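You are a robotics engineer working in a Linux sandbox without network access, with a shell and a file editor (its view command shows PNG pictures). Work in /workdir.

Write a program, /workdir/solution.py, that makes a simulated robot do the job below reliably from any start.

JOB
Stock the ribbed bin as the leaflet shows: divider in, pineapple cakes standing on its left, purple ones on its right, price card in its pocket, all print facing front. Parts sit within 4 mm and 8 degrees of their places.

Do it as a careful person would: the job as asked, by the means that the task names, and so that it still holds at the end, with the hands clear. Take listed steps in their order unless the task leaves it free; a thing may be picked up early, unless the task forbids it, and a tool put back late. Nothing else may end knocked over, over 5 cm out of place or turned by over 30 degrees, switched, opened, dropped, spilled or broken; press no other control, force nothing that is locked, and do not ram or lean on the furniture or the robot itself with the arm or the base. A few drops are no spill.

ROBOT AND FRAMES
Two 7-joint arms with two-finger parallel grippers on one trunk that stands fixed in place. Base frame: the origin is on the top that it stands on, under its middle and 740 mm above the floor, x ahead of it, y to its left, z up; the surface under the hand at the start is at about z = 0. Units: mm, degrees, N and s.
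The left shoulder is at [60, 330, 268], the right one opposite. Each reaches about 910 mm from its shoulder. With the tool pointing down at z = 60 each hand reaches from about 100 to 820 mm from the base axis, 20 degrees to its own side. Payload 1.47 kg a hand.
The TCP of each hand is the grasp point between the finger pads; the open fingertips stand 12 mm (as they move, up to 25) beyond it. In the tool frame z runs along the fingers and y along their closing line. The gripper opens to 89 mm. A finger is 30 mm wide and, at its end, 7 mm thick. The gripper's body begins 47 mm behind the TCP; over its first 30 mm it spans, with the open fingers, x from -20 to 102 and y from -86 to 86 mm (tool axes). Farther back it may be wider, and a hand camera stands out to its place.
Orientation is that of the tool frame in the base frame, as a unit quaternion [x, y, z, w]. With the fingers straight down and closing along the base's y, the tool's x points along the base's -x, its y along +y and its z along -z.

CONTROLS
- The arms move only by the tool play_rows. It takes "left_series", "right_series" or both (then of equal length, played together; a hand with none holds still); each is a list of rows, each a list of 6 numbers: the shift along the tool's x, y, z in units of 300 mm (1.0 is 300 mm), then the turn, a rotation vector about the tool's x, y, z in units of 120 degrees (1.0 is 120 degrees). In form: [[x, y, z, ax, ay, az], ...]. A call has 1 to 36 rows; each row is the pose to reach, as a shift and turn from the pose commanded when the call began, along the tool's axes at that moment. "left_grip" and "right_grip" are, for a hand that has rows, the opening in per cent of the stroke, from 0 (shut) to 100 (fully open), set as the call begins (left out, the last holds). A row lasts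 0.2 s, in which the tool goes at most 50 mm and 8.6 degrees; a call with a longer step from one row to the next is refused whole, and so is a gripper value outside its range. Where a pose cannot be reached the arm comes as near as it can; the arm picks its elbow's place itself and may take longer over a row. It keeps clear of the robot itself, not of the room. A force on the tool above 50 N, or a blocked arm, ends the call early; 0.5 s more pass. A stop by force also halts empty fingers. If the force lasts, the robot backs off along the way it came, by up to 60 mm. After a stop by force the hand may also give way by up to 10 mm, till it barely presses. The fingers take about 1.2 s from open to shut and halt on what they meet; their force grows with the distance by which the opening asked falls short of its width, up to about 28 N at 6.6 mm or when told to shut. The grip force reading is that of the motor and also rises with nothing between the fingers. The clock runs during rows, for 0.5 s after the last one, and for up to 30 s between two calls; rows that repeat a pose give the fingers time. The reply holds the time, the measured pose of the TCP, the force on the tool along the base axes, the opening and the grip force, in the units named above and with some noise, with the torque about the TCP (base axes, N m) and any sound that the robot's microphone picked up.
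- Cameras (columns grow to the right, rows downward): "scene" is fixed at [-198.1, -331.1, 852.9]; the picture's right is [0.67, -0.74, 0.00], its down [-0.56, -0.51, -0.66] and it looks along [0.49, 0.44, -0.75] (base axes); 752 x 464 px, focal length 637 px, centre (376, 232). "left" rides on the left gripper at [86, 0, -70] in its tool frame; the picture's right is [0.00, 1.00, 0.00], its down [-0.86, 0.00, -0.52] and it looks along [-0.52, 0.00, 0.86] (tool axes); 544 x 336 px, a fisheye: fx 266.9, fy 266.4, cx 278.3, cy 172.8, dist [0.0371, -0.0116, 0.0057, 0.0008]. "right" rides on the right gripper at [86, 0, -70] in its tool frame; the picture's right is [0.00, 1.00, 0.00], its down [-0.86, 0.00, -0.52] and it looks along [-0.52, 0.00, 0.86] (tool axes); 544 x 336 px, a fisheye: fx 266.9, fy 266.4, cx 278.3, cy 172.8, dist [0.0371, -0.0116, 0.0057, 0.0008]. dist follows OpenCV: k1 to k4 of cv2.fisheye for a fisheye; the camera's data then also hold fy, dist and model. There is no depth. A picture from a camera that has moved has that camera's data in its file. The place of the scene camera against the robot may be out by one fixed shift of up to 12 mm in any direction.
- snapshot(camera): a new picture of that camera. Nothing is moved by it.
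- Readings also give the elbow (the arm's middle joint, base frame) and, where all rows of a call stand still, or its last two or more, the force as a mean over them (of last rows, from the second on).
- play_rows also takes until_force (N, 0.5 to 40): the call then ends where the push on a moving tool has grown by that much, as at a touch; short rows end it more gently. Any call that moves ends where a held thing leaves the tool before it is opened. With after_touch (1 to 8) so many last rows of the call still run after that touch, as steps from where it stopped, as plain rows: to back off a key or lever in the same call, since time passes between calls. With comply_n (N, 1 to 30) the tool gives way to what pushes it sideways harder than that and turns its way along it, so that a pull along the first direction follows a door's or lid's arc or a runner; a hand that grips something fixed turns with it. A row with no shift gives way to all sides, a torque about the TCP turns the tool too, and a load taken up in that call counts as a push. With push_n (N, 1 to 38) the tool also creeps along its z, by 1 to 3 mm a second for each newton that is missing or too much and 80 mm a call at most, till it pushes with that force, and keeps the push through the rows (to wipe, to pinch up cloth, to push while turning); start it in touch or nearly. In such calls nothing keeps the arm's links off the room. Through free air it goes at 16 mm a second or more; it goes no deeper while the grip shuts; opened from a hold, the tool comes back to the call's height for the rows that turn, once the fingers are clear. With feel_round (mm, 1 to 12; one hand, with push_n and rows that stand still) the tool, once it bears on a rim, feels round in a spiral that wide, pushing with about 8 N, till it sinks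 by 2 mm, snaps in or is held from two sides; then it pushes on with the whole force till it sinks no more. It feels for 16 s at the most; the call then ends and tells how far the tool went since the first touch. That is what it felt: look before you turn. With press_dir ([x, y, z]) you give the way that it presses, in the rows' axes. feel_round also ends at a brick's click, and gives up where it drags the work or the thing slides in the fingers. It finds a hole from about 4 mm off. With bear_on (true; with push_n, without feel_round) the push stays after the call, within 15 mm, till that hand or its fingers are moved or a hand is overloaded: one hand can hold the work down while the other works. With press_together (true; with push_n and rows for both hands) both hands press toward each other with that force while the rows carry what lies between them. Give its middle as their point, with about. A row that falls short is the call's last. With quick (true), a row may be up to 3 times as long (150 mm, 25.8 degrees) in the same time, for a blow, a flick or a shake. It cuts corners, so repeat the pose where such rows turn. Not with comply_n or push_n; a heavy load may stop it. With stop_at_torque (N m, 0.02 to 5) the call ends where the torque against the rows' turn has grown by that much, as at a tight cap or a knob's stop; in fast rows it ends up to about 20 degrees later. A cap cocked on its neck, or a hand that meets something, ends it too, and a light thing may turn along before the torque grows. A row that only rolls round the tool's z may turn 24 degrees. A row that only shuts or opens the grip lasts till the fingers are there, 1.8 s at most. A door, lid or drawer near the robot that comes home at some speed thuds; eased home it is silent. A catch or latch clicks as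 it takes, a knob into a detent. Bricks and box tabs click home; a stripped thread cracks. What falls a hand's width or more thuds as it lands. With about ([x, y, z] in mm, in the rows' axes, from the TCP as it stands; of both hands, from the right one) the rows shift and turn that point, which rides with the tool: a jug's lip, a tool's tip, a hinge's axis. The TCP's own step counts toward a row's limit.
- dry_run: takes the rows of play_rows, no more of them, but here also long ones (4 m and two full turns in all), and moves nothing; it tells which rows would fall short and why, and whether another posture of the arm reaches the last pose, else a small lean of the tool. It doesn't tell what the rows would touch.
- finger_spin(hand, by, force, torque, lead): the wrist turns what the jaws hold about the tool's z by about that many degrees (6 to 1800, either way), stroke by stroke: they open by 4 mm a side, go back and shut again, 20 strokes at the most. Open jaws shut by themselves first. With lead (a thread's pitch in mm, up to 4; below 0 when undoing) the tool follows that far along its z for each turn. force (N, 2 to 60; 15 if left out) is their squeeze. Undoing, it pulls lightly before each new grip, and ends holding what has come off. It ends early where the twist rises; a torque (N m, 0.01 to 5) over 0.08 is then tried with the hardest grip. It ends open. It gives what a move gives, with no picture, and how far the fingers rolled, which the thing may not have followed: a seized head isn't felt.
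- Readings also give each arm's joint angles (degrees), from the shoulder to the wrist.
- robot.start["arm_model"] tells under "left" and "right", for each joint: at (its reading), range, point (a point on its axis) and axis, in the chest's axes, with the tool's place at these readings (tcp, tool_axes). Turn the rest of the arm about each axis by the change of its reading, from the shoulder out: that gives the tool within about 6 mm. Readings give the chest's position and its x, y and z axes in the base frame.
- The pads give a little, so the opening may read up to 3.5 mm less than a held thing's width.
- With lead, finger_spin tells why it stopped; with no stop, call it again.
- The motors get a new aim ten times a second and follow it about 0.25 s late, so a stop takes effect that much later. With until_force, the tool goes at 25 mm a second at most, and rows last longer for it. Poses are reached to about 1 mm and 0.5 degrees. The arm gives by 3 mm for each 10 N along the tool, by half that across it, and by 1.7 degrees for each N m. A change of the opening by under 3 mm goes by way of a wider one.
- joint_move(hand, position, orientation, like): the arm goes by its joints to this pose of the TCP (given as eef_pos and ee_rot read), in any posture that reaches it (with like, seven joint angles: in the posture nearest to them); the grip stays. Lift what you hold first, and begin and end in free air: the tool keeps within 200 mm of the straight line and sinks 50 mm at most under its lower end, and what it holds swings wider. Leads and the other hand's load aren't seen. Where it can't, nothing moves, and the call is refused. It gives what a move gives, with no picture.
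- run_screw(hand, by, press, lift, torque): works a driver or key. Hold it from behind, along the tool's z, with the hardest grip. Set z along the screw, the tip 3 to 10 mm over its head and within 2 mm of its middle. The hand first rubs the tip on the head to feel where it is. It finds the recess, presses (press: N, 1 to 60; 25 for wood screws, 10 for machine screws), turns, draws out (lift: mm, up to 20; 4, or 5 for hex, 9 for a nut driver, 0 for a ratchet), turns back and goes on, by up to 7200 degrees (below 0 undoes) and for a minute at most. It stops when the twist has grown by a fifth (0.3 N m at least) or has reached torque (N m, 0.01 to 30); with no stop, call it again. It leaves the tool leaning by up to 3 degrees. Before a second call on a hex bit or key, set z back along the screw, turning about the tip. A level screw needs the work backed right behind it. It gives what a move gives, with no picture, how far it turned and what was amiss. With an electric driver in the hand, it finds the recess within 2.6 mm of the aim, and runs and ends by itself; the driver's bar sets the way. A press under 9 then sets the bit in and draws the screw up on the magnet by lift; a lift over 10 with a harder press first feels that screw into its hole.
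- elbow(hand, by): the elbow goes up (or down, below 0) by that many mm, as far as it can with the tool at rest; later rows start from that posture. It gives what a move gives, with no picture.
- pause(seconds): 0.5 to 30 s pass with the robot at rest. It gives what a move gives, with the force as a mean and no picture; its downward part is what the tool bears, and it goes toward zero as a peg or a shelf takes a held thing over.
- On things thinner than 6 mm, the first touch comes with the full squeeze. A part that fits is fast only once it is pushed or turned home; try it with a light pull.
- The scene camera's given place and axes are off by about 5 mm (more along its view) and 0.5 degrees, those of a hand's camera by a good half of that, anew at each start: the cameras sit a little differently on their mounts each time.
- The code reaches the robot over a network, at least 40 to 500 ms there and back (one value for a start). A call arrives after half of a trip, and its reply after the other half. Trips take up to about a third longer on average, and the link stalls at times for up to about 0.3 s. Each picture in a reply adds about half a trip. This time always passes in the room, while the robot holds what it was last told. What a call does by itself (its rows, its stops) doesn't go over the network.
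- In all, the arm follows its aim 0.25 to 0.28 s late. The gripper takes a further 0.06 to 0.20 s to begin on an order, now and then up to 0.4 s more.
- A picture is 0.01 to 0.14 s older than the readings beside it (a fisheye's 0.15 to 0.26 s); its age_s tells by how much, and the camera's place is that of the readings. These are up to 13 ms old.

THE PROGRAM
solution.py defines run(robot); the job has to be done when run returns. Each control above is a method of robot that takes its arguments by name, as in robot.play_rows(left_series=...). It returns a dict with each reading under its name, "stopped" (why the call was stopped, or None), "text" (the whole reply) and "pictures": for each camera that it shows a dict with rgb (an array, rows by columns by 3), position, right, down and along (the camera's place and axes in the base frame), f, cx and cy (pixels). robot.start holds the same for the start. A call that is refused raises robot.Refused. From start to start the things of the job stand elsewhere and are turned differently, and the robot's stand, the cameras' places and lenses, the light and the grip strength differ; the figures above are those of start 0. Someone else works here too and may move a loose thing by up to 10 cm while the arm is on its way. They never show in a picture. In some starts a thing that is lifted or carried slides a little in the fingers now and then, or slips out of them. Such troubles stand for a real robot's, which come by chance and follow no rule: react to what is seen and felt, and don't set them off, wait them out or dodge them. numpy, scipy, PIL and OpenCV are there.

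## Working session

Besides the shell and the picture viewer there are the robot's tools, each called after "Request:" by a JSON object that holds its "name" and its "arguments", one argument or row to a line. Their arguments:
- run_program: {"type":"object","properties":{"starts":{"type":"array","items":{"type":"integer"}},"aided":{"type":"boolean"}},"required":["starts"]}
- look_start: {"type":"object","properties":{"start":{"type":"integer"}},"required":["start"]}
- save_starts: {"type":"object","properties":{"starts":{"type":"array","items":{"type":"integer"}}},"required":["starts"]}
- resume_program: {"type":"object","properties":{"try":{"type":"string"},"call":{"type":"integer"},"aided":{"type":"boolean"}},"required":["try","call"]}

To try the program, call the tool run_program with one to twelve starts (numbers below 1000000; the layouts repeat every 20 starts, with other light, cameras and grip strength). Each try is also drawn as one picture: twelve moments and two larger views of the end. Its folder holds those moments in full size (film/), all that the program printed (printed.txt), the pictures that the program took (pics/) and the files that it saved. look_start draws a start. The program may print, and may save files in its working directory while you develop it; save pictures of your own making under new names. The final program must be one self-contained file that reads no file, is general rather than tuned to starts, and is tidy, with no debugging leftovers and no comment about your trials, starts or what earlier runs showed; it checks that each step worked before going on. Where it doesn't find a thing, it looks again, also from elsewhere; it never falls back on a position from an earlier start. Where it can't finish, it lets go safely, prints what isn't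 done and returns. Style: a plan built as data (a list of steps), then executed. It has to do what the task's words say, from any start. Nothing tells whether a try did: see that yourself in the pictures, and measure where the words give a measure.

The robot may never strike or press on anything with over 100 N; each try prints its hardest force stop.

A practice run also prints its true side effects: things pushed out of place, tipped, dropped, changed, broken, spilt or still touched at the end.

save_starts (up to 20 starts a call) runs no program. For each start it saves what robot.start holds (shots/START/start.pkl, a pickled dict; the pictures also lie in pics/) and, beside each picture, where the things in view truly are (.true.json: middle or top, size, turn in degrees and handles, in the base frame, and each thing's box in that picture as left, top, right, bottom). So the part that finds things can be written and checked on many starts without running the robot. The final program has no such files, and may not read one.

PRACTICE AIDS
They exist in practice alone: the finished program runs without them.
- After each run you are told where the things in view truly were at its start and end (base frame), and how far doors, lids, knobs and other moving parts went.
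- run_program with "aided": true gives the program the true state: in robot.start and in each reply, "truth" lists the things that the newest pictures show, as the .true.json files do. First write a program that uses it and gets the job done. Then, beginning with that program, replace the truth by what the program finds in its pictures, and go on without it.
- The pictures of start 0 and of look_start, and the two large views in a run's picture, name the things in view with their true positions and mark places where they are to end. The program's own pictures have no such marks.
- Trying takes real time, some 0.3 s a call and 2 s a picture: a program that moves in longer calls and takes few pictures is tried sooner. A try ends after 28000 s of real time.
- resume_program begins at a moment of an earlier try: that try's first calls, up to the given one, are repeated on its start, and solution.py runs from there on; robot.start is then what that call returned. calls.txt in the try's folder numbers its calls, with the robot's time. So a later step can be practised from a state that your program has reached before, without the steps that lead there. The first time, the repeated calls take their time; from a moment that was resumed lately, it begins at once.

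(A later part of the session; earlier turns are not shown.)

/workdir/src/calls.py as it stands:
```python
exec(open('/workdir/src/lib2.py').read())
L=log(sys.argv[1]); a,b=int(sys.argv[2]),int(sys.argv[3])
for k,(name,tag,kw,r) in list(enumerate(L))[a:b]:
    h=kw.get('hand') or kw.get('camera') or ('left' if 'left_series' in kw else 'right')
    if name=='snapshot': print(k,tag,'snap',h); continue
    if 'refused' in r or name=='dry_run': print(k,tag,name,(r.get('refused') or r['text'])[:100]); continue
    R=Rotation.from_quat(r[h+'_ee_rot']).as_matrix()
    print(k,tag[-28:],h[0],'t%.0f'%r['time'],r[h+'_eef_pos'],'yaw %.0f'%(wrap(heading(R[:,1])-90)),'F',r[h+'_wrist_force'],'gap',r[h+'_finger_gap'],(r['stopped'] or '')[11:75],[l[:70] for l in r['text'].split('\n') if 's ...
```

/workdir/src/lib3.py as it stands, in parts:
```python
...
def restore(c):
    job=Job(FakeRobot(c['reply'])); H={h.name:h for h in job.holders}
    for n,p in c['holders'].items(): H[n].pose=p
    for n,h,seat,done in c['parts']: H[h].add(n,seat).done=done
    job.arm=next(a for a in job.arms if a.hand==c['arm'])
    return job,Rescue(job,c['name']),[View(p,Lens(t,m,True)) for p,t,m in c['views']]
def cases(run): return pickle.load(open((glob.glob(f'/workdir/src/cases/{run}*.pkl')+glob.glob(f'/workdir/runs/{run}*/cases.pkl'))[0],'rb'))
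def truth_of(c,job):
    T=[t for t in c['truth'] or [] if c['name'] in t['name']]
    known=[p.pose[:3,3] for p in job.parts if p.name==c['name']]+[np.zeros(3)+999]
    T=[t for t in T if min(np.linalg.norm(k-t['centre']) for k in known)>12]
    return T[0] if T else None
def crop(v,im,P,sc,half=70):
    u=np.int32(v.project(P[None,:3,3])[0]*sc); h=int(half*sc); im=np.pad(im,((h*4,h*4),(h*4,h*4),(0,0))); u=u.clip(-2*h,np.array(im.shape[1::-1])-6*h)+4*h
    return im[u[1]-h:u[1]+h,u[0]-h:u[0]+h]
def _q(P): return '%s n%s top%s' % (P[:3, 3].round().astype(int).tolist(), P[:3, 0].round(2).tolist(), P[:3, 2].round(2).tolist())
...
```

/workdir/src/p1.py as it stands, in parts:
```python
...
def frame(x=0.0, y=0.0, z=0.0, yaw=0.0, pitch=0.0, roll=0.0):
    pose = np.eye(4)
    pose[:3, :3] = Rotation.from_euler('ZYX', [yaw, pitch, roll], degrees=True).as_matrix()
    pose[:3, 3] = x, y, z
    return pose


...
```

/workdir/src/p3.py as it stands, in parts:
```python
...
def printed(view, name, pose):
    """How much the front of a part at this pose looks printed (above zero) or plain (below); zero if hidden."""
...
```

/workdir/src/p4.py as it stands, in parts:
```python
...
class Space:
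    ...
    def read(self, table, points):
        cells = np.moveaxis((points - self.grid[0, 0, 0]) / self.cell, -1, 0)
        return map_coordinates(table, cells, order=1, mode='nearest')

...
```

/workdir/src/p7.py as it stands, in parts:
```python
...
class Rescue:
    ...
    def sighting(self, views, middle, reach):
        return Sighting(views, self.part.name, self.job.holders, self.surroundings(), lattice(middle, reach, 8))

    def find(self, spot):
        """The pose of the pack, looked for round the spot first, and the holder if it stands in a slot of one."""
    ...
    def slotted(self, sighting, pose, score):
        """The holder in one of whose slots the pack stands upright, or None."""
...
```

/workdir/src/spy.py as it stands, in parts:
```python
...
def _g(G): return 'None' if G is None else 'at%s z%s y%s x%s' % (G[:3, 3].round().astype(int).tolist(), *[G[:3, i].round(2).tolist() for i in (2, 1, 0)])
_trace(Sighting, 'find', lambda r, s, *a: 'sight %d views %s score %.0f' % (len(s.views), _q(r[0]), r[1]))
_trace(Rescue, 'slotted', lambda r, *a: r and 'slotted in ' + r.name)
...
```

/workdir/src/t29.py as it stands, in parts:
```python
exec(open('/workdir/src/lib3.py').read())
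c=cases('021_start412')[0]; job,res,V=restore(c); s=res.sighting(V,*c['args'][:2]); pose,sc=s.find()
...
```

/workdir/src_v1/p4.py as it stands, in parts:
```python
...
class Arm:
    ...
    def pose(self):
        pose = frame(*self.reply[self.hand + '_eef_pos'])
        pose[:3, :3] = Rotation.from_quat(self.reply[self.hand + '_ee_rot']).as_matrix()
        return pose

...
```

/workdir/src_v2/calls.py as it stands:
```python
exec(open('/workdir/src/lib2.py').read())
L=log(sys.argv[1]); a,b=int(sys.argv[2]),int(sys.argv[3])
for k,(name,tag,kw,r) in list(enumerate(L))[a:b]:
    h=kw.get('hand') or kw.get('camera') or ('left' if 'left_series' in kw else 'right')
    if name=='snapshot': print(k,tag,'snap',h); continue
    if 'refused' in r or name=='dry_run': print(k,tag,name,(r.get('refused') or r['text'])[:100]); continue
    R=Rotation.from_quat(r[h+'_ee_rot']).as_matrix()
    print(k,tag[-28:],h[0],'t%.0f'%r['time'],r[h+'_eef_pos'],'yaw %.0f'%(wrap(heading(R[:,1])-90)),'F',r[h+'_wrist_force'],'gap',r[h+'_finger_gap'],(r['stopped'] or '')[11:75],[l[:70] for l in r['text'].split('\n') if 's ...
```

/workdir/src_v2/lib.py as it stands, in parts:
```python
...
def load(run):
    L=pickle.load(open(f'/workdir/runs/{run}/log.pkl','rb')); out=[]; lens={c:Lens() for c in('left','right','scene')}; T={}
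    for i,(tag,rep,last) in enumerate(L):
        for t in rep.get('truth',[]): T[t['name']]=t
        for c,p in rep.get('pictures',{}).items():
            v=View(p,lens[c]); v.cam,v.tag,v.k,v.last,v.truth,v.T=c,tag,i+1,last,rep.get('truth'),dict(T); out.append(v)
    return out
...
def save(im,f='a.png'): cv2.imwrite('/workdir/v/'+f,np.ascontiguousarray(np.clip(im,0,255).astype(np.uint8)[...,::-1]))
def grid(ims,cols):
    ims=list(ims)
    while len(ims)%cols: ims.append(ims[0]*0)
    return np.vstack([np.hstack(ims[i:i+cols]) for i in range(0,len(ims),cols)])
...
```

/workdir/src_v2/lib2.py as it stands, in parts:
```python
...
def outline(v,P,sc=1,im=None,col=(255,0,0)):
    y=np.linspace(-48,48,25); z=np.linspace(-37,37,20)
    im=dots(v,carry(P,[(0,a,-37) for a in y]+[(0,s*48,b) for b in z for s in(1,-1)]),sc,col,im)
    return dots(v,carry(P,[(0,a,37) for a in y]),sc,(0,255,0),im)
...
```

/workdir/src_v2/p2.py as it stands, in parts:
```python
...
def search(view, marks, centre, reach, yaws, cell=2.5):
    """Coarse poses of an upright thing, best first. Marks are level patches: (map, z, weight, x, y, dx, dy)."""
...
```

```bash
cd /workdir/runs; cat > /workdir/src/pr.sh <<'E'
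#!/bin/bash
# pr.sh NNN [starts]: the unusual lines of the runs
n=$1; shift; cd /workdir/runs
for d in $( [ $# = 0 ] && ls -d ${n}_* || for s in "$@"; do echo ${n}_start$s; done); do echo "== $d: $(grep -c '^Done' $d/printed.txt) done"
grep -v '^====\|^Done\|^ *cal \|-> True gap\|measure [a-z]* True\|^calls' $d/printed.txt | awk '/^ *stock/{if(++n<=3)next}1' | sed 's/pineapple/pine/g; s/Not done:.*//; s/; another posture of the arm reaches the last pose/ +ap/; s/ (1 is at the shoulder)//; s/ hand would fall short//; s/^ */ /' | cut -c1-${W:-150}; done
E
chmod +x /workdir/src/pr.sh; /workdir/src/pr.sh 022
```

```text
== 022_start410: 7 done
 DROP at f=0.62 [333.8, 34.8, 197.0, -85.1]
 The pine slipped out of the fingers.
 sight 4 views [332, 38, 49] n[0.84, 0.12, -0.53] top[0.53, 0.07, 0.85] score 2581
 choices rooms [4.8, 3.7, 4.8, 3.3, 3.7, 3.3] at[-6, 0, 28] z[0.5, -0.0, -0.87] y[-0.87, 0.0, -0.5] x[-0.0, -1.0, -0.0]
 take left [341.6, 38.8, 76.1, 98.0] tilt 2 gap 56 -> gap 30.2 t=176
 sight 3 views [320, -6, 258] n[-0.01, -0.38, 0.93] top[-0.03, -0.92, -0.38] score 2823
 inspect at[0, 0, -26] z[0.0, -0.02, 1.0] y[1.0, -0.0, -0.0] x[-0.0, -1.0, -0.02]
 handed at[0, -1, 35] z[0.0, -0.5, -0.87] y[-1.0, 0.0, -0.0] x[-0.0, -0.87, 0.5] gap 30.0
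 stood in blue tray t=231
 stock blue tray [284.2, -181.5, 0.0, -0.1]: pu'(-88,35.0|1.9) pi(-44,35.0|1.3) pu(0,35.0|1.5) pu(88,35.0|1.8) ca(0,-65.0|2.0) pi'(44,35.0|0.6)
 LOST SIGHT of bin
 #179 g.pick.can_reach right: row 1 (row 1: the arm would meet the robot's body; short by 161.0 mm and 88.0 degrees +ap)
 DROP at f=0.29 [237.9, 291.5, 200.0, 92.9]
 The pine slipped out of the fingers.
 #238 find.look_round.look_from.travel REFUSED it found no way there; nothing moved
 #239 find.look_round.look_from.travel.can_reach left: row 6 (row 6: joint 2, 4 at its end; short by 5.0 mm and 1.0 degrees +ap)
 sight 4 views [274, 273, 19] n[0.15, 0.29, -0.94] top[0.99, -0.05, 0.14] score 3374
 choices rooms [3.5, 3.0, 1.9, 2.3, 3.0, 2.3] at[-11, 13, 0] z[1.0, -0.0, -0.0] y[0.0, 0.0, 1.0] x[0.0, 1.0, -0.0]
 take left [272.1, 281.8, 33.5, -92.7] tilt 19 gap 88 -> gap 74.4 t=430
 sight 3 views [309, 11, 265] n[-0.07, -0.83, -0.56] top[-0.06, -0.55, 0.83] score 2803
 inspect at[-8, 10, -3] z[0.97, 0.08, 0.23] y[-0.23, 0.04, 0.97] x[-0.07, 1.0, -0.05]
 handed at[0, -25, 24] z[0.0, 0.26, -0.97] y[-1.0, 0.0, 0.0] x[-0.0, -0.97, -0.26] gap 30.7
 stood in blue tray t=488
 stock blue tray [284.5, -181.7, 0.0, -0.1]: pu'(-88,35.0|2.8) pu(0,35.0|2.7) pu(88,35.0|2.8) ca(0,-65.0|3.0) pi'(-44,35.0|1.1)
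 #295 g.pick.can_reach right: row 1 (row 1: the arm would meet the robot's body; short by 166.0 mm and 95.0 degrees +ap)
 DROP at f=0.28 [244.9, -86.5, 197.0, -142.2]
 The purple slipped out of the fingers.
 sight 4 views [252, -98, 47] n[0.55, -0.73, -0.4] top[0.15, -0.39, 0.91] score 2134
 choices rooms [-0.3, -0.3, -0.3, -0.3, -0.8, -0.8] at[-8, -10, 36] z[0.71, 0.18, -0.68] y[0.71, -0.18, 0.68] x[-0.0, 0.97, 0.26]
 #356 get.<genexpr>.g.slide.approach.can_reach right: row 1, 2, 3, 4, 5, 6, 7 (row 1: joint 2, 7 at its end; short by 2.0 mm and 7.0 degrees +ap)
 slide right [251.6, -98.3, 100.6, 124.0] -> [208.8, -84.5, 100.6, 169.0] tilt 0
 sight 4 views [243, -97, 54] n[0.63, -0.78, -0.08] top[-0.04, -0.14, 0.99] score 1482
 choices rooms [3.0, 6.0, 3.0, 3.0, 2.2, 3.0] at[0, 8, 29] z[0.0, -0.26, -0.97] y[1.0, 0.0, -0.0] x[-0.0, 0.97, -0.26]
 take right [248.3, -95.8, 83.5, -141.1] tilt 9 gap 38 -> gap 30.1 t=679
 sight 3 views [324, 17, 254] n[-0.01, 0.3, 0.95] top[-0.23, -0.93, 0.29] score 1871
 inspect at[0, -5, 38] z[0.0, 0.22, -0.98] y[-1.0, 0.0, 0.0] x[-0.0, -0.98, -0.22]
 stood in blue tray t=713
 stock blue tray [284.7, -181.8, 0.0, -0.1]: pu(0,35.0|3.9) pu(88,35.0|3.7) ca(-0,-65.0|4.1) pu'(-88,35.0|0.9)
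 DROP at f=0.40 [338.1, 231.7, 197.0, 93.4]
 The purple slipped out of the fingers.
 sight 4 views [289, 243, 12] n[-0.05, 0.09, 0.99] top[-0.2, 0.98, -0.1] score 1835
 LOST SIGHT of bin
 sight 4 views [289, 243, 11] n[-0.03, -0.01, 1.0] top[-0.19, 0.98, 0.0] score 2336
 choices rooms [-7.6, -7.5, -7.6, -7.7, -7.5, -7.6] at[11, -13, 0] z[-1.0, -0.0, -0.0] y[0.0, 0.0, -1.0] x[-0.0, 1.0, 0.0]
 #472 get.<genexpr>.g.slide.move t=848 at [277.6, 264.9, 56.9] STOP  ["left hand out of reach, approached as far as the arm can: row 17 (row 17: the a
 slide left [299.0, 244.7, 41.6, -79.1] -> [277.7, 265.1, 41.6, 10.9] tilt 25
 sight 4 views [268, 240, 12] n[-0.04, 0.05, 1.0] top[-0.39, 0.92, -0.06] score 2370
 choices rooms [-4.5, -4.7, -4.5, -4.7, -4.5, -4.7] at[7, 28, 0] z[-0.94, -0.34, -0.0] y[0.0, 0.0, -1.0] x[-0.34, 0.94, 0.0]
 slide left [267.8, 239.6, 44.3, 113.3] -> [260.4, 252.7, 44.3, 158.3] tilt 0
 sight 4 views [265, 241, 11] n[-0.02, -0.01, 1.0] top[-0.4, 0.92, -0.0] score 2418
 choices rooms [-4.3, -4.3, -4.3, -4.3, -5.5, -5.5] at[10, 30, 0] z[-0.94, -0.34, -0.0] y[0.0, 0.0, -1.0] x[-0.34, 0.94, 0.0]
 slide left [265.5, 240.7, 43.8, 113.7] -> [253.4, 249.6, 43.8, 158.7] tilt 0
 sight 4 views [266, 240, 11] n[-0.01, 0.05, 1.0] top[-0.4, 0.92, -0.05] score 2406
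 choices rooms [-4.5, -4.5, -4.8, -4.5, -4.5, -4.8] at[11, 26, 0] z[-1.0, -0.0, -0.0] y[0.0, 0.0, -1.0] x[-0.0, 1.0, 0.0]
 slide left [265.8, 240.3, 43.7, 113.5] -> [253.8, 249.2, 43.7, 158.5] tilt 0
 sight 4 views [265, 241, 11] n[-0.01, -0.03, 1.0] top[-0.4, 0.92, 0.02] score 2429
 choices rooms [-3.6, -3.6, -3.6, -3.6, -5.9, -5.9] at[10, 30, 0] z[-0.94, -0.34, -0.0] y[0.0, 0.0, -1.0] x[-0.34, 0.94, 0.0]
 slide left [264.8, 240.9, 44.1, 113.5] -> [252.7, 249.8, 44.1, 158.5] tilt 0
 sight 4 views [264, 240, 11] n[0.0, 0.05, 1.0] top[-0.41, 0.91, -0.04] score 2393
 choices rooms [-4.7, -4.7, -5.0, -4.7, -4.7, -5.0] at[11, 26, 0] z[-1.0, -0.0, -0.0] y[0.0, 0.0, -1.0] x[-0.0, 1.0, 0.0]
 slide left [263.7, 239.7, 44.1, 113.9] -> [252.3, 249.3, 44.1, 158.9] tilt 0
 sight 4 views [263, 240, 11] n[-0.01, 0.03, 1.0] top[-0.42, 0.91, -0.03] score 2400
 choices rooms [-4.7, -4.7, -4.7, -5.0, -4.7, -5.0] at[11, 26, 0] z[-1.0, -0.0, -0.0] y[0.0, 0.0, -1.0] x[-0.0, 1.0, 0.0]
 slide left [262.5, 240.3, 43.7, 114.7] -> [251.6, 250.6, 43.7, 159.7] tilt 0
 sight 4 views [262, 240, 12] n[0.01, -0.02, 1.0] top[-0.42, 0.91, 0.02] score 2421
 choices rooms [-3.8, -3.8, -3.8, -3.8, -5.8, -5.8] at[10, 30, 0] z[-0.94, -0.34, -0.0] y[0.0, 0.0, -1.0] x[-0.34, 0.94, 0.0]
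 slide left [261.7, 239.8, 44.3, 114.7] -> [251.5, 250.8, 44.3, 159.7] tilt 0
 Stopped: the fallen purple cake cannot be stood up. 
== 022_start411: 1 done
 DROP at f=1.00 [324.4, 115.5, 197.0, 104.1]
 The pine slipped out of the fingers.
 sight 4 views [315, 117, 68] n[-0.97, -0.21, 0.09] top[-0.22, 0.97, -0.1] score 1226
 choices rooms [0.5, 0.5, 0.5, 0.5, -0.8, -0.9] at[8, 37, 0] z[-0.71, -0.71, 0.0] y[0.71, -0.71, 0.0] x[-0.0, -0.0, -1.0]
 #98 get.<genexpr>.g.take.grip.move t=163 at [308.7, 119.4, 107.3] STOP stopped in row 1 (left hand): the held thing left the tool; the comman []
 take left [309.3, 120.0, 105.8, 107.2] tilt 40 gap 56 -> gap 56.5 t=172
 LOST SIGHT of bin
 LOST SIGHT of bin
 LOST SIGHT of bin
 LOST SIGHT of bin
 sight 4 views [326, 117, 56] n[-0.96, -0.18, 0.23] top[-0.19, 0.98, -0.02] score 1410
 choices rooms [4.8, 5.1, 3.8, 6.6, 4.8, 4.1] at[0, 30, 0] z[0.0, -1.0, 0.0] y[1.0, -0.0, -0.0] x[-0.0, -0.0, -1.0]
 take left [333.1, 118.9, 85.2, 100.8] tilt 14 gap 56 -> gap 56.3 t=209
 LOST SIGHT of bin
 LOST SIGHT of bin
 LOST SIGHT of bin
 LOST SIGHT of bin
 sight 4 views [326, 113, 68] n[-0.98, -0.17, 0.13] top[-0.19, 0.98, -0.08] score 1072
 choices rooms [4.2, 3.0, 3.6, 5.1, 4.3, 3.9] at[0, 29, 8] z[-0.0, -0.97, -0.26] y[1.0, 0.0, -0.0] x[-0.0, 0.26, -0.97]
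 take left [328.5, 123.9, 96.3, 100.2] tilt 21 gap 56 -> gap 56.2 t=249
 LOST SIGHT of bin
 LOST SIGHT of bin
 LOST SIGHT of bin
 LOST SIGHT of bin
 LOST SIGHT of brown tray
 sight 4 views [324, 122, 68] n[-0.97, -0.19, 0.13] top[0.19, -0.98, -0.03] score 1167
 choices rooms [3.4, 3.7, 4.8, 3.4, 2.8, 3.9] at[0, -30, 0] z[-0.0, 1.0, -0.0] y[1.0, -0.0, 0.0] x[-0.0, 0.0, 1.0]
 take left [328.1, 121.9, 97.8, 101.3] tilt 8 gap 56 -> gap 56.4 t=282
 LOST SIGHT of bin
 LOST SIGHT of bin
 LOST SIGHT of bin
 LOST SIGHT of bin
 sight 4 views [325, 125, 75] n[-0.97, -0.21, 0.09] top[-0.09, -0.0, -1.0] score 1181
 choices rooms [4.5, 4.9, 3.8, 5.0, 6.0, 4.5] at[0, -8, -29] z[-0.0, 0.26, 0.97] y[1.0, -0.0, 0.0] x[-0.0, -0.97, 0.26]
 take left [329.5, 117.1, 103.9, 102.0] tilt 17 gap 56 -> gap 56.3 t=315
 LOST SIGHT of bin
 LOST SIGHT of bin
 LOST SIGHT of bin
 LOST SIGHT of bin
 sight 4 views [326, 116, 69] n[-0.98, -0.18, 0.08] top[-0.19, 0.98, -0.09] score 1210
 choices rooms [3.9, 3.5, 3.0, 4.4, 4.3, 4.1] at[0, 30, 0] z[0.0, -1.0, 0.0] y[-1.0, -0.0, -0.0] x[-0.0, 0.0, 1.0]
 slide left [317.4, 120.9, 126.0, 59.5] -> [302.7, 117.9, 126.0, 59.5] tilt 25
 LOST SIGHT of bin
 LOST SIGHT of bin
 LOST SIGHT of bin
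 LOST SIGHT of bin
 sight 4 views [325, 118, 55] n[-0.96, -0.16, 0.25] top[-0.18, 0.98, -0.05] score 1392
 choices rooms [3.3, 3.9, 5.8, 6.8, 3.4, 6.0] at[0, 30, 0] z[-0.0, -1.0, 0.0] y[1.0, 0.0, -0.0] x[-0.0, -0.0, -1.0]
 take left [331.8, 120.5, 84.2, 99.8] tilt 15 gap 56 -> gap 56.0 t=398
 LOST SIGHT of bin
 sight 4 views [325, 114, 68] n[-0.97, -0.18, 0.14] top[-0.19, 0.98, -0.08] score 1061
 choices rooms [0.4, 0.4, -0.2, -1.1, -0.2, -1.1] at[8, 37, 0] z[-0.71, -0.71, 0.0] y[0.71, -0.71, 0.0] x[-0.0, -0.0, -1.0]
 #242 get.<genexpr>.g.take.grip.move t=439 at [320.9, 115.4, 110.1] STOP stopped in row 1 (left hand): the held thing left the tool; the comman []
 take left [321.1, 116.1, 106.6, 104.7] tilt 37 gap 56 -> gap 56.3 t=448
 Stopped: the fallen pine cake cannot be stood up. 
== 022_start412: 5 done
 DROP at f=0.00 [342.0, 326.0, 197.0, -85.9]
 The pine slipped out of the fingers.
 sight 4 views [337, 329, 49] n[-1.0, -0.03, 0.04] top[0.03, 0.06, 1.0] score 1452
 slotted in brown tray
 stock brown tray [335.3, 359.9, 0.0, 179.7]: pi'(-88,35.0|2.4) pu'(-44,35.0|2.1) pi'(44,35.0|1.3) pu'(88,35.0|1.7) pi(0,35.0|0.2)
 DROP at f=0.56 [327.2, 229.7, 197.0, 92.2]
 The pine slipped out of the fingers.
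 LOST SIGHT of brown tray
 sight 4 views [312, 267, 31] n[0.0, -0.59, 0.81] top[0.61, 0.64, 0.47] score 2582
 choices rooms [-1.9, -2.4, -1.9, -2.4, -4.1, -4.0] at[-3, -12, -2] z[-0.86, 0.31, -0.41] y[-0.38, 0.14, 0.91] x[-0.34, -0.94, 0.0]
 take left [302.0, 274.3, 32.1, -42.3] tilt 6 gap 88 -> gap 88.6 t=336
 sight 4 views [311, 267, 28] n[-0.02, 0.56, -0.83] top[0.61, 0.66, 0.43] score 2983
 choices rooms [-2.5, -2.4, -2.4, -2.5, -4.8, -4.9] at[7, 10, -3] z[0.86, -0.31, -0.41] y[0.38, -0.14, 0.91] x[0.34, 0.94, -0.0]
 take left [300.1, 273.5, 25.0, -41.3] tilt 4 gap 88 -> gap 88.6 t=397
 sight 4 views [310, 266, 28] n[-0.03, 0.54, -0.84] top[0.62, 0.67, 0.41] score 3044
 choices rooms [-2.3, -2.4, -2.3, -2.4, -4.8, -5.0] at[3, 12, -2] z[0.86, -0.31, -0.41] y[0.38, -0.14, 0.91] x[0.34, 0.94, -0.0]
 take left [300.1, 272.4, 28.5, -41.4] tilt 3 gap 88 -> gap 88.6 t=453
 sight 4 views [311, 266, 28] n[-0.03, 0.55, -0.84] top[0.61, 0.67, 0.42] score 3056
 choices rooms [-2.2, -2.1, -4.8, -5.0, -5.2, -5.1] at[7, 10, -3] z[0.86, -0.31, -0.41] y[0.38, -0.14, 0.91] x[0.34, 0.94, -0.0]
 take left [300.3, 273.1, 24.1, -41.3] tilt 3 gap 88 -> gap 88.2 t=510
 sight 4 views [311, 266, 28] n[-0.02, 0.55, -0.84] top[0.61, 0.67, 0.43] score 3068
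 choices rooms [-5.0, -4.9, -5.0, -5.0, -5.3, -5.0] at[-3, 21, 21] z[0.26, -0.68, -0.68] y[-0.97, -0.18, -0.18] x[-0.0, -0.71, 0.71]
 Stopped: the fallen pine cake is out of reach. 
== 022_start413: 9 done
 DROP at f=0.42 [387.7, 133.9, 197.0, 94.4]
 The pine slipped out of the fingers.
 sight 4 views [410, 128, 42] n[0.9, 0.02, -0.44] top[0.43, -0.27, 0.86] score 2087
 choices rooms [12.4, 11.7, 4.5, 4.5, 5.4, 15.0] at[0, 8, 29] z[-0.0, -0.26, -0.97] y[-1.0, 0.0, -0.0] x[-0.0, -0.97, 0.26]
 take left [423.8, 127.5, 69.0, 91.5] tilt 26 gap 56 -> gap 30.0 t=192
 sight 3 views [324, -4, 259] n[-0.01, -0.38, 0.92] top[-0.21, -0.9, -0.37] score 3187
 inspect at[0, 9, -23] z[0.0, -0.21, 0.98] y[1.0, -0.0, -0.0] x[-0.0, -0.98, -0.21]
 handed at[0, -1, 35] z[0.0, -0.5, -0.87] y[-1.0, 0.0, -0.0] x[-0.0, -0.87, 0.5] gap 30.0
 stood in brown tray t=253
 stock brown tray [379.7, 251.6, 0.0, 177.9]: pi'(-88,35.0|2.3) pu'(-44,35.0|1.8) pi(0,35.0|2.7) pu'(88,35.0|1.0) pi(44,35.0|0.5)
 DROP at f=0.21 [380.0, 170.7, 197.0, -129.5]
 The pine slipped out of the fingers.
 sight 4 views [325, 118, 17] n[0.21, 0.06, -0.98] top[-0.95, -0.24, -0.22] score 3144
 sight 4 views [326, 118, 17] n[0.16, 0.09, -0.98] top[-0.96, -0.23, -0.18] score 3583
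 choices rooms [3.6, 6.3, 3.6, 2.0, 6.3, 1.4] at[-7, -26, 0] z[1.0, 0.0, -0.0] y[-0.0, 0.0, -1.0] x[0.0, -1.0, -0.0]
 take right [318.7, 142.4, 25.4, -76.3] tilt 11 gap 88 -> gap 74.0 t=445
 sight 3 views [294, -12, 264] n[-0.03, 0.95, -0.32] top[0.01, 0.32, 0.95] score 2503
 inspect at[-8, -25, 1] z[1.0, -0.03, -0.02] y[-0.02, -0.01, -1.0] x[-0.03, -1.0, 0.02]
 handed at[0, 17, 26] z[0.0, -0.26, -0.97] y[-1.0, 0.0, -0.0] x[-0.0, -0.97, 0.26] gap 30.3
 stood in brown tray t=505
 stock brown tray [379.8, 251.9, 0.0, 177.8]: pu'(-44,35.0|2.8) pu'(88,35.0|1.4) pi'(44,35.0|1.1)
 DROP at f=0.00 [277.4, 220.8, 197.0, 88.4]
 The purple slipped out of the fingers.
 sight 4 views [284, 219, 56] n[-1.0, -0.02, -0.07] top[0.07, 0.02, -1.0] score 924
 choices rooms [15.0, 13.3, 13.3, 12.7, 6.0, 6.0] at[0, 0, -30] z[0.0, 0.0, 1.0] y[1.0, -0.0, -0.0] x[-0.0, -1.0, 0.0]
 take left [281.6, 218.2, 85.6, 90.9] tilt 4 gap 56 -> gap 29.9 t=693
 sight 3 views [321, -20, 253] n[-0.01, -0.4, 0.92] top[0.01, -0.92, -0.4] score 3192
 inspect at[0, 1, -41] z[0.0, 0.01, 1.0] y[1.0, -0.0, 0.0] x[-0.0, -1.0, 0.01]
 handed at[0, 15, 26] z[0.0, -0.5, -0.87] y[-1.0, 0.0, -0.0] x[-0.0, -0.87, 0.5] gap 30.0
 stood in blue tray t=753
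 stock blue tray [384.4, -280.2, 0.0, -0.1]: pu'(-88,35.0|1.7) pu(0,35.0|2.2) pu(88,35.0|1.4) ca(0,-65.0|2.1) pu'(-44,35.0|0.6)
 DROP at f=0.27 [383.7, -206.1, 197.0, -93.0]
 The purple slipped out of the fingers.
 sight 4 views [385, -209, 59] n[0.99, -0.03, -0.13] top[0.12, -0.06, 0.99] score 1218
 choices rooms [5.0, 3.3, 3.3, 6.0, 6.0, 7.9] at[0, 8, 29] z[0.0, -0.26, -0.97] y[1.0, 0.0, -0.0] x[-0.0, 0.97, -0.26]
 take right [389.1, -203.4, 87.9, -91.9] tilt 14 gap 38 -> gap 30.3 t=867
 sight 3 views [322, 17, 254] n[0.01, -0.43, -0.9] top[-0.29, -0.87, 0.41] score 3200
 inspect at[0, 9, 37] z[0.0, -0.29, -0.96] y[1.0, 0.0, -0.0] x[-0.0, 0.96, -0.29]
 stood in blue tray t=905
 stock blue tray [384.5, -280.3, 0.0, -0.1]: pu'(-88,35.0|2.5) pu(88,35.0|2.1) ca(0,-65.0|3.2) pu'(-44,35.0|1.3) pu(0,35.0|1.2)
 DROP at f=0.37 [422.8, -190.8, 197.0, -87.6]
 The purple slipped out of the fingers.
 sight 4 views [422, -222, 57] n[0.99, 0.02, 0.16] top[0.02, -1.0, -0.0] score 1027
 choices rooms [15.0, 15.0, 11.6, 11.6, 15.0, 6.0] at[0, 30, 0] z[0.0, -1.0, 0.0] y[-1.0, -0.0, -0.0] x[-0.0, 0.0, 1.0]
 #519 get.<genexpr>.g.take.approach.can_reach right: row 1, 2, 3 (row 1: joint 2, 7 at its end; short by 4.0 mm and 15.0 degrees +ap)
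 take right [417.3, -221.9, 86.2, 91.0] tilt 9 gap 56 -> gap 30.1 t=1013
 sight 3 views [321, 12, 255] n[0.04, 0.33, 0.94] top[1.0, -0.02, -0.03] score 3034
 inspect at[0, 33, -1] z[0.0, -1.0, -0.01] y[-1.0, 0.0, -0.0] x[-0.0, -0.01, 1.0]
 handed at[0, -18, 30] z[0.0, 0.0, -1.0] y[-1.0, 0.0, 0.0] x[-0.0, -1.0, -0.0] gap 29.8
 stood in brown tray t=1075
 stock brown tray [374.3, 253.9, 0.0, 179.0]: pu'(88,35.0|0.9)
 #588 g.pick.can_reach right: row 1 (row 1: the arm would meet the robot's body; short by 73.0 mm and 69.0 degrees +ap)
 DROP at f=1.00 [317.3, -101.3, 197.0, -87.0]
 The purple slipped out of the fingers.
 sight 4 views [339, -100, 47] n[0.87, 0.06, -0.5] top[0.49, 0.04, 0.87] score 1507
 choices rooms [0.1, 0.1, 0.1, 0.1, -3.2, -3.2] at[-8, 0, 37] z[0.71, 0.0, -0.71] y[0.71, 0.0, 0.71] x[-0.0, 1.0, -0.0]
 #619 get.<genexpr>.g.take.move t=1201 at [348.2, -100.0, 102.0] STOP stopped in row 5 (right hand): the held thing left the tool; the comma []
 take right [350.0, -99.0, 83.5, -85.5] tilt 15 gap 56 -> gap 55.7 t=1208
 LOST SIGHT of bin
 LOST SIGHT of bin
 LOST SIGHT of bin
 LOST SIGHT of bin
 sight 4 views [347, -99, 72] n[-1.0, -0.05, 0.05] top[-0.05, -0.03, -1.0] score 275
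 LOST SIGHT of bin
 LOST SIGHT of bin
 LOST SIGHT of bin
 LOST SIGHT of bin
 sight 4 views [484, -90, 76] n[0.98, 0.1, 0.17] top[0.16, 0.05, -0.99] score 354
 LOST SIGHT of bin
 LOST SIGHT of bin
 LOST SIGHT of bin
 LOST SIGHT of bin
 sight 4 views [482, -89, 79] n[0.97, 0.05, 0.24] top[0.24, -0.37, -0.9] score 350
 sight 4 views [336, -108, 76] n[-0.86, -0.14, -0.49] top[0.43, 0.29, -0.85] score -149
 LOST SIGHT of bin
 LOST SIGHT of bin
 LOST SIGHT of bin
 LOST SIGHT of bin
 sight 4 views [338, -90, 74] n[-0.89, -0.12, -0.43] top[0.43, 0.0, -0.9] score -92
 LOST SIGHT of blue tray
 sight 4 views [427, -172, 96] n[-0.01, -0.67, -0.75] top[-0.4, 0.68, -0.61] score -128
 sight 4 views [117, -582, 167] n[-0.59, 0.18, 0.79] top[0.39, -0.79, 0.47] score 0
 sight 4 views [532, 4, 134] n[0.87, 0.45, 0.19] top[0.42, -0.89, 0.17] score 85
 sight 4 views [59, -5, 102] n[-0.71, 0.32, 0.63] top[-0.7, -0.32, -0.63] score -164
 sight 4 views [278, 185, 150] n[0.92, -0.39, -0.0] top[-0.34, -0.82, 0.45] score -58
 sight 4 views [52, 286, 158] n[0.42, 0.02, -0.91] top[0.58, -0.77, 0.26] score 0
 sight 4 views [238, 435, 147] n[0.45, 0.12, -0.88] top[0.78, -0.53, 0.33] score 0
 sight 4 views [31, 547, 132] n[0.21, -0.98, -0.01] top[-0.74, -0.16, 0.65] score -70
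 Stopped: the fallen purple cake is not to be seen. 
```

```bash
cd /workdir/src; ls ../runs | tail -5; python calls.py 022_start411 94 128 | grep -v 'ok_round' | cut -c1-160; python calls.py 022_start410 468 476 | cut -c1-160; python calls.py 022_start410 488 496 | cut -c1-160; cat > t30.py <<'E'
exec(open('/workdir/src/lib3.py').read())
ims=[]
for run,i in [a.split(':') for a in sys.argv[1:]]:
    c=cases(run)[int(i)]; job,res,V=restore(c); s=res.sighting(V,*c['args'][:2]); P,sc=s.find(); t=truth_of(c,job)
    print(run,i,c['call'],_q(P),'score %.0f'%sc,t and (t['centre'],t['yaw'],t['tilt'],t['foot_top_z']))
    ims+=[crop(v,outline(v,P,1.3),P,1.3,100) for v in (V+V)[:4]]
save(grid(ims,8))
E
python t30.py 022_start410:8 022_start410:9 022_start411:0 022_start411:1 022_start412:1 022_start413:-12
```

```text
021_start413
022_start410
022_start411
022_start412
022_start413
94 get.<genexpr>.g.take.approach.can_reach dry_run every row is in reach
95 r>.g.take.approach.grip.move l t153 [280.5, 117.0, 200.1] yaw 107 F [-0.7, 0.3, 0.1] gap 56.5  
96 get.<genexpr>.g.take.move l t156 [280.6, 117.6, 140.2] yaw 107 F [-0.2, 0.0, -0.6] gap 56.5  
97 get.<genexpr>.g.take.move l t161 [308.8, 119.2, 106.5] yaw 107 F [0.2, 0.2, 0.0] gap 56.5  
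98 t.<genexpr>.g.take.grip.move l t163 [308.7, 119.4, 107.3] yaw 107 F [-0.3, 0.3, 0.4] gap 0.3 row 1 (left hand): the held thing left the tool; the commanded p
99 get.<genexpr>.g.take.move l t166 [308.1, 120.0, 122.0] yaw 107 F [-0.4, -0.5, 0.6] gap 0.3  
100 get.<genexpr>.g.take.move l t168 [308.3, 120.0, 107.5] yaw 107 F [-0.6, 0.3, 0.6] gap 0.3  
101 t.<genexpr>.g.take.grip.move l t169 [308.5, 120.5, 107.5] yaw 107 F [0.0, -0.3, -0.1] gap 56.5  
102 get.<genexpr>.g.take.move l t170 [288.1, 118.0, 130.7] yaw 107 F [-0.1, 0.1, 0.4] gap 56.5  
103 t.<genexpr>.g.take.rise.move l t172 [288.9, 118.7, 201.2] yaw 107 F [-0.8, -0.3, -0.3] gap 56.5  
116 get.<genexpr>.g.take.approach.can_reach dry_run every row is in reach
117 expr>.g.take.approach.travel l t198 [342.9, 121.8, 200.3] yaw 101 F [0.1, 0.1, 0.2] gap 88.4  
118 get.<genexpr>.g.take.approach.can_reach dry_run every row is in reach
119 r>.g.take.approach.grip.move l t199 [343.0, 121.8, 200.3] yaw 101 F [-0.2, 0.3, -0.1] gap 56.3  
120 get.<genexpr>.g.take.move l t203 [343.9, 121.5, 127.4] yaw 101 F [0.5, 0.4, -0.1] gap 56.3  
121 get.<genexpr>.g.take.move l t206 [338.3, 121.3, 109.0] yaw 101 F [0.0, 0.2, 0.5] gap 56.3 row 13 (left hand): the force on the tool changed by as much as  
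122 get.<genexpr>.g.take.move l t207 [345.4, 124.6, 139.0] yaw 101 F [0.0, 0.4, 0.3] gap 56.3  
123 t.<genexpr>.g.take.rise.move l t209 [344.8, 122.7, 199.8] yaw 101 F [0.1, 0.1, -0.2] gap 56.3  
468 get.<genexpr>.g.slide.approach.can_reach dry_run every row is in reach
469 >.g.slide.approach.grip.move l t839 [299.2, 244.4, 199.7] yaw -79 F [0.1, -0.3, -0.6] gap 16.1  
470 get.<genexpr>.g.slide.move l t842 [298.9, 245.0, 61.7] yaw -79 F [-1.2, 0.1, 0.4] gap 16.1  
471 get.<genexpr>.g.slide.move l t843 [298.7, 245.9, 58.5] yaw -79 F [0.1, 0.5, 1.4] gap 16.1 row 4 (left hand): the force on the tool changed by as much as w 
472 get.<genexpr>.g.slide.move l t848 [277.6, 264.9, 56.9] yaw 9 F [0.8, 0.7, 3.8] gap 16.1  
473 .<genexpr>.g.slide.rise.move l t850 [277.9, 264.6, 183.8] yaw 9 F [0.9, -0.2, -0.5] gap 16.1  
474 .look_round.look_from.travel l t856 [277.3, 264.6, 184.7] yaw 68 F [-0.7, 0.6, 0.5] gap 16.1  
475 ok_round.look_from.look.move l t858 [277.4, 264.6, 184.6] yaw 68 F [-0.6, -0.1, -0.1] gap 88.6  
488 get.<genexpr>.g.slide.approach.can_reach dry_run every row is in reach
489 >.g.slide.approach.grip.move l t891 [267.8, 239.7, 200.1] yaw 113 F [0.0, 0.5, -0.6] gap 16.3  
490 get.<genexpr>.g.slide.move l t894 [267.9, 239.0, 64.0] yaw 113 F [-0.4, 0.4, 0.6] gap 16.3  
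491 get.<genexpr>.g.slide.move l t896 [269.3, 239.0, 55.1] yaw 113 F [-0.4, 0.0, 0.1] gap 16.3 row 7 (left hand): the force on the tool changed by as much as w 
492 get.<genexpr>.g.slide.move l t899 [260.5, 252.2, 55.4] yaw 158 F [0.0, -0.2, 2.7] gap 16.0  
493 .<genexpr>.g.slide.rise.move l t902 [259.5, 252.9, 184.2] yaw 158 F [-0.6, 0.6, 0.5] gap 16.4  
494 .look_round.look_from.travel l t904 [260.1, 252.7, 185.1] yaw 64 F [-0.1, 0.6, -0.1] gap 16.4  
495 ok_round.look_from.look.move l t906 [260.1, 252.7, 185.1] yaw 64 F [0.4, -0.2, 0.7] gap 88.2  
022_start410 8 465 [289, 243, 11] n[-0.03, -0.01, 1.0] top[-0.19, 0.98, 0.0] score 2336 ([288.0, 244.0, 15.0], -170.0, 180, [0.0, 30.0])
022_start410 9 485 [268, 240, 12] n[-0.04, 0.05, 1.0] top[-0.39, 0.92, -0.06] score 2370 ([268.0, 241.0, 15.0], -157.0, 180, [0.0, 30.0])
022_start411 0 91 [315, 117, 68] n[-0.97, -0.21, 0.09] top[-0.22, 0.97, -0.1] score 1226 ([314.0, 122.0, 51.0], 14.0, 78, [1.0, 101.0])
022_start411 1 115 [326, 117, 56] n[-0.96, -0.18, 0.23] top[-0.19, 0.98, -0.02] score 1410 ([327.0, 121.0, 51.0], 12.0, 78, [1.0, 101.0])
022_start412 1 201 [312, 267, 31] n[0.0, -0.59, 0.81] top[0.61, 0.64, 0.47] score 2582 ([311.0, 265.0, 34.0], 147.0, 146, [-11.0, 79.0])
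022_start413 -12 647 [484, -90, 76] n[0.98, 0.1, 0.17] top[0.16, 0.05, -0.99] score 354 ([487.0, -86.0, 41.0], -84.0, 86, [3.0, 79.0])
```

View /workdir/v/a.png

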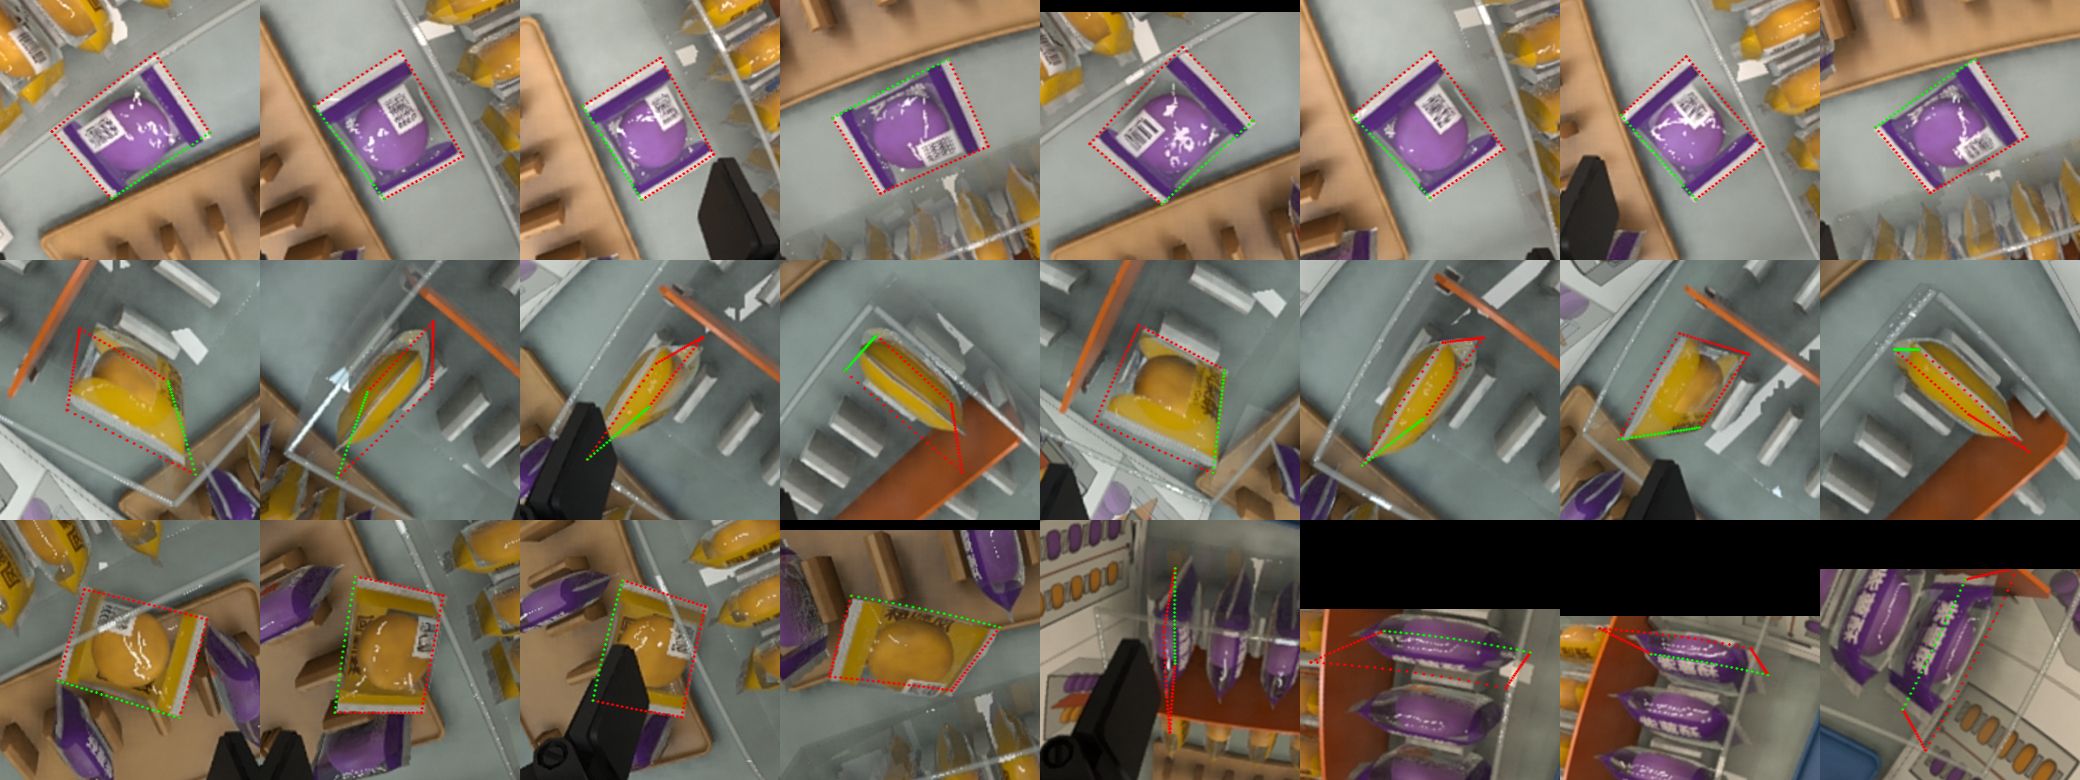

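```bash
cd /workdir/src; cat > mkset.py <<'E'
exec(open('/workdir/src/lib3.py').read())
S=[]; 
for f in sorted(glob.glob('/workdir/src/cases/*.pkl')+glob.glob('/workdir/runs/*/cases.pkl')):
    run=re.search(r'\d\d\d_start\d+',f)[0]; seen=[]
    for i,c in enumerate(pickle.load(open(f,'rb'))):
        job,res,V=restore(c); t=truth_of(c,job)
        if not t or np.linalg.norm(np.array(t['centre'][:2])-c['args'][0][:2])>70: continue
        tb=[x for x in c['truth'] if 'ribbed' in x['name']]
        if tb and np.linalg.norm((job.bin.pose@frame(-8.5))[:2,3]-tb[0]['centre'][:2])>5: continue
        key=np.r_[t['centre'],t['tilt'],t['yaw']]
        if any(np.linalg.norm(key-k)<15 for k in seen): continue
        seen.append(key); c['t']=t; c['id']=f'{run}:{i}'; c['truth']=None; S.append(c)
pickle.dump(S,open('/workdir/src/set.pkl','wb')); print(len(S))
E
python mkset.py; cat > t31.py <<'E'
exec(open('/workdir/src/lib3.py').read())
src=open('/workdir/src/p4.py').read()
for a in sys.argv[2:]:
    x,y=a.split('=>'); assert x in src,x; src=src.replace(x,y)
exec(src)
E=[]
for c in pickle.load(open('/workdir/src/set.pkl','rb')):
    job,res,V=restore(c); s=res.sighting(V,*c['args'][:2]); P,sc=s.find(); t=c['t']
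    tl=np.degrees(np.arccos(-P[2,0])); d=P[:3,3]-t['centre']; dt=min(tl,180-tl)-min(t['tilt'],180-t['tilt']); held=t['centre'][2]>200
    E.append([*d,dt,held,min(t['tilt'],180-t['tilt'])>60])
    if sys.argv[1]=='v' and not held: print(c['id'],t['centre'],t['tilt'],d.round(),'dtilt %.0f'%dt,'score %.0f'%sc,(h:=res.slotted(s,P,sc)) and h.name)
E=np.array(E)
for n,m in (('held',E[:,4]>0),('lying',(E[:,4]==0)&(E[:,5]==0)),('edge-on',(E[:,4]==0)&(E[:,5]>0))):
    print(sys.argv[2:] and '',n,m.sum(),'mean z,tilt',E[m,2:4].mean(0).round(1),'rms',np.sqrt((E[m,:4]**2).mean(0)).round(1),'max',abs(E[m,:4]).max(0).round())
E
time python t31.py v
```

```text
29
022_start410:0 [330.0, 39.0, 52.0] 62 [ 2. -1. -3.] dtilt -4 score 2581 None
022_start410:2 [275.0, 272.0, 22.0] 18 [-1.  1. -3.] dtilt 1 score 3374 None
022_start410:4 [250.0, -96.0, 48.0] 114 [ 2. -2. -1.] dtilt 0 score 2134 None
022_start410:5 [244.0, -94.0, 49.0] 93 [-1. -3.  5.] dtilt -2 score 1482 None
022_start410:7 [288.0, 244.0, 15.0] 180 [ 1. -1. -3.] dtilt 6 score 1835 None
022_start410:9 [268.0, 241.0, 15.0] 180 [-0. -1. -3.] dtilt 4 score 2370 None
022_start411:0 [314.0, 122.0, 51.0] 78 [ 1. -5. 17.] dtilt 7 score 1226 None
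022_start412:0 [336.0, 329.0, 45.0] 94 [1. 0. 4.] dtilt 2 score 1452 brown tray
022_start412:1 [311.0, 265.0, 34.0] 146 [ 1.  2. -3.] dtilt 2 score 2582 None
022_start413:0 [409.0, 128.0, 45.0] 72 [ 1. -0. -3.] dtilt -8 score 2087 None
022_start413:3 [324.0, 118.0, 20.0] 11 [ 2. -0. -3.] dtilt -0 score 3583 None
022_start413:5 [289.0, 219.0, 45.0] 94 [-5. -0. 11.] dtilt 0 score 924 None
022_start413:7 [386.0, -210.0, 48.0] 90 [-1.  1. 11.] dtilt -7 score 1218 None
022_start413:9 [425.0, -224.0, 55.0] 102 [-3.  2.  2.] dtilt 3 score 1027 None
022_start413:11 [337.0, -101.0, 52.0] 64 [ 2.  1. -5.] dtilt -4 score 1507 None
021_start410:0 [258.0, -66.0, 25.0] 27 [ 0. -0. -4.] dtilt 6 score 3206 None
021_start411:0 [309.0, 115.0, 105.0] 88 [-0.  0.  3.] dtilt -1 score 2330 None
021_start411:2 [286.0, 273.0, 45.0] 93 [ 0. -0.  8.] dtilt 2 score 1521 brown tray
021_start412:0 [303.0, 250.0, 25.0] 152 [ 0.  4. -0.] dtilt -0 score 2278 None
021_start413:0 [370.0, 5.0, 54.0] 73 [ 1. -2.  1.] dtilt 1 score 1443 None
021_start413:2 [366.0, 4.0, 51.0] 78 [1. 3. 7.] dtilt -1 score 1047 None
[] held 8 mean z,tilt [ 0.5 -0.8] rms [1.3 1.6 1.4 3.7] max [2. 3. 2. 8.]
[] lying 7 mean z,tilt [-2.6  2.7] rms [1.1 1.8 2.8 3.7] max [2. 4. 4. 6.]
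[] edge-on 14 mean z,tilt [ 4.  -0.8] rms [2.  2.  7.2 4. ] max [ 5.  5. 17.  8.]
real	1m46.916s
user	2m50.834s
sys	0m2.525s
```

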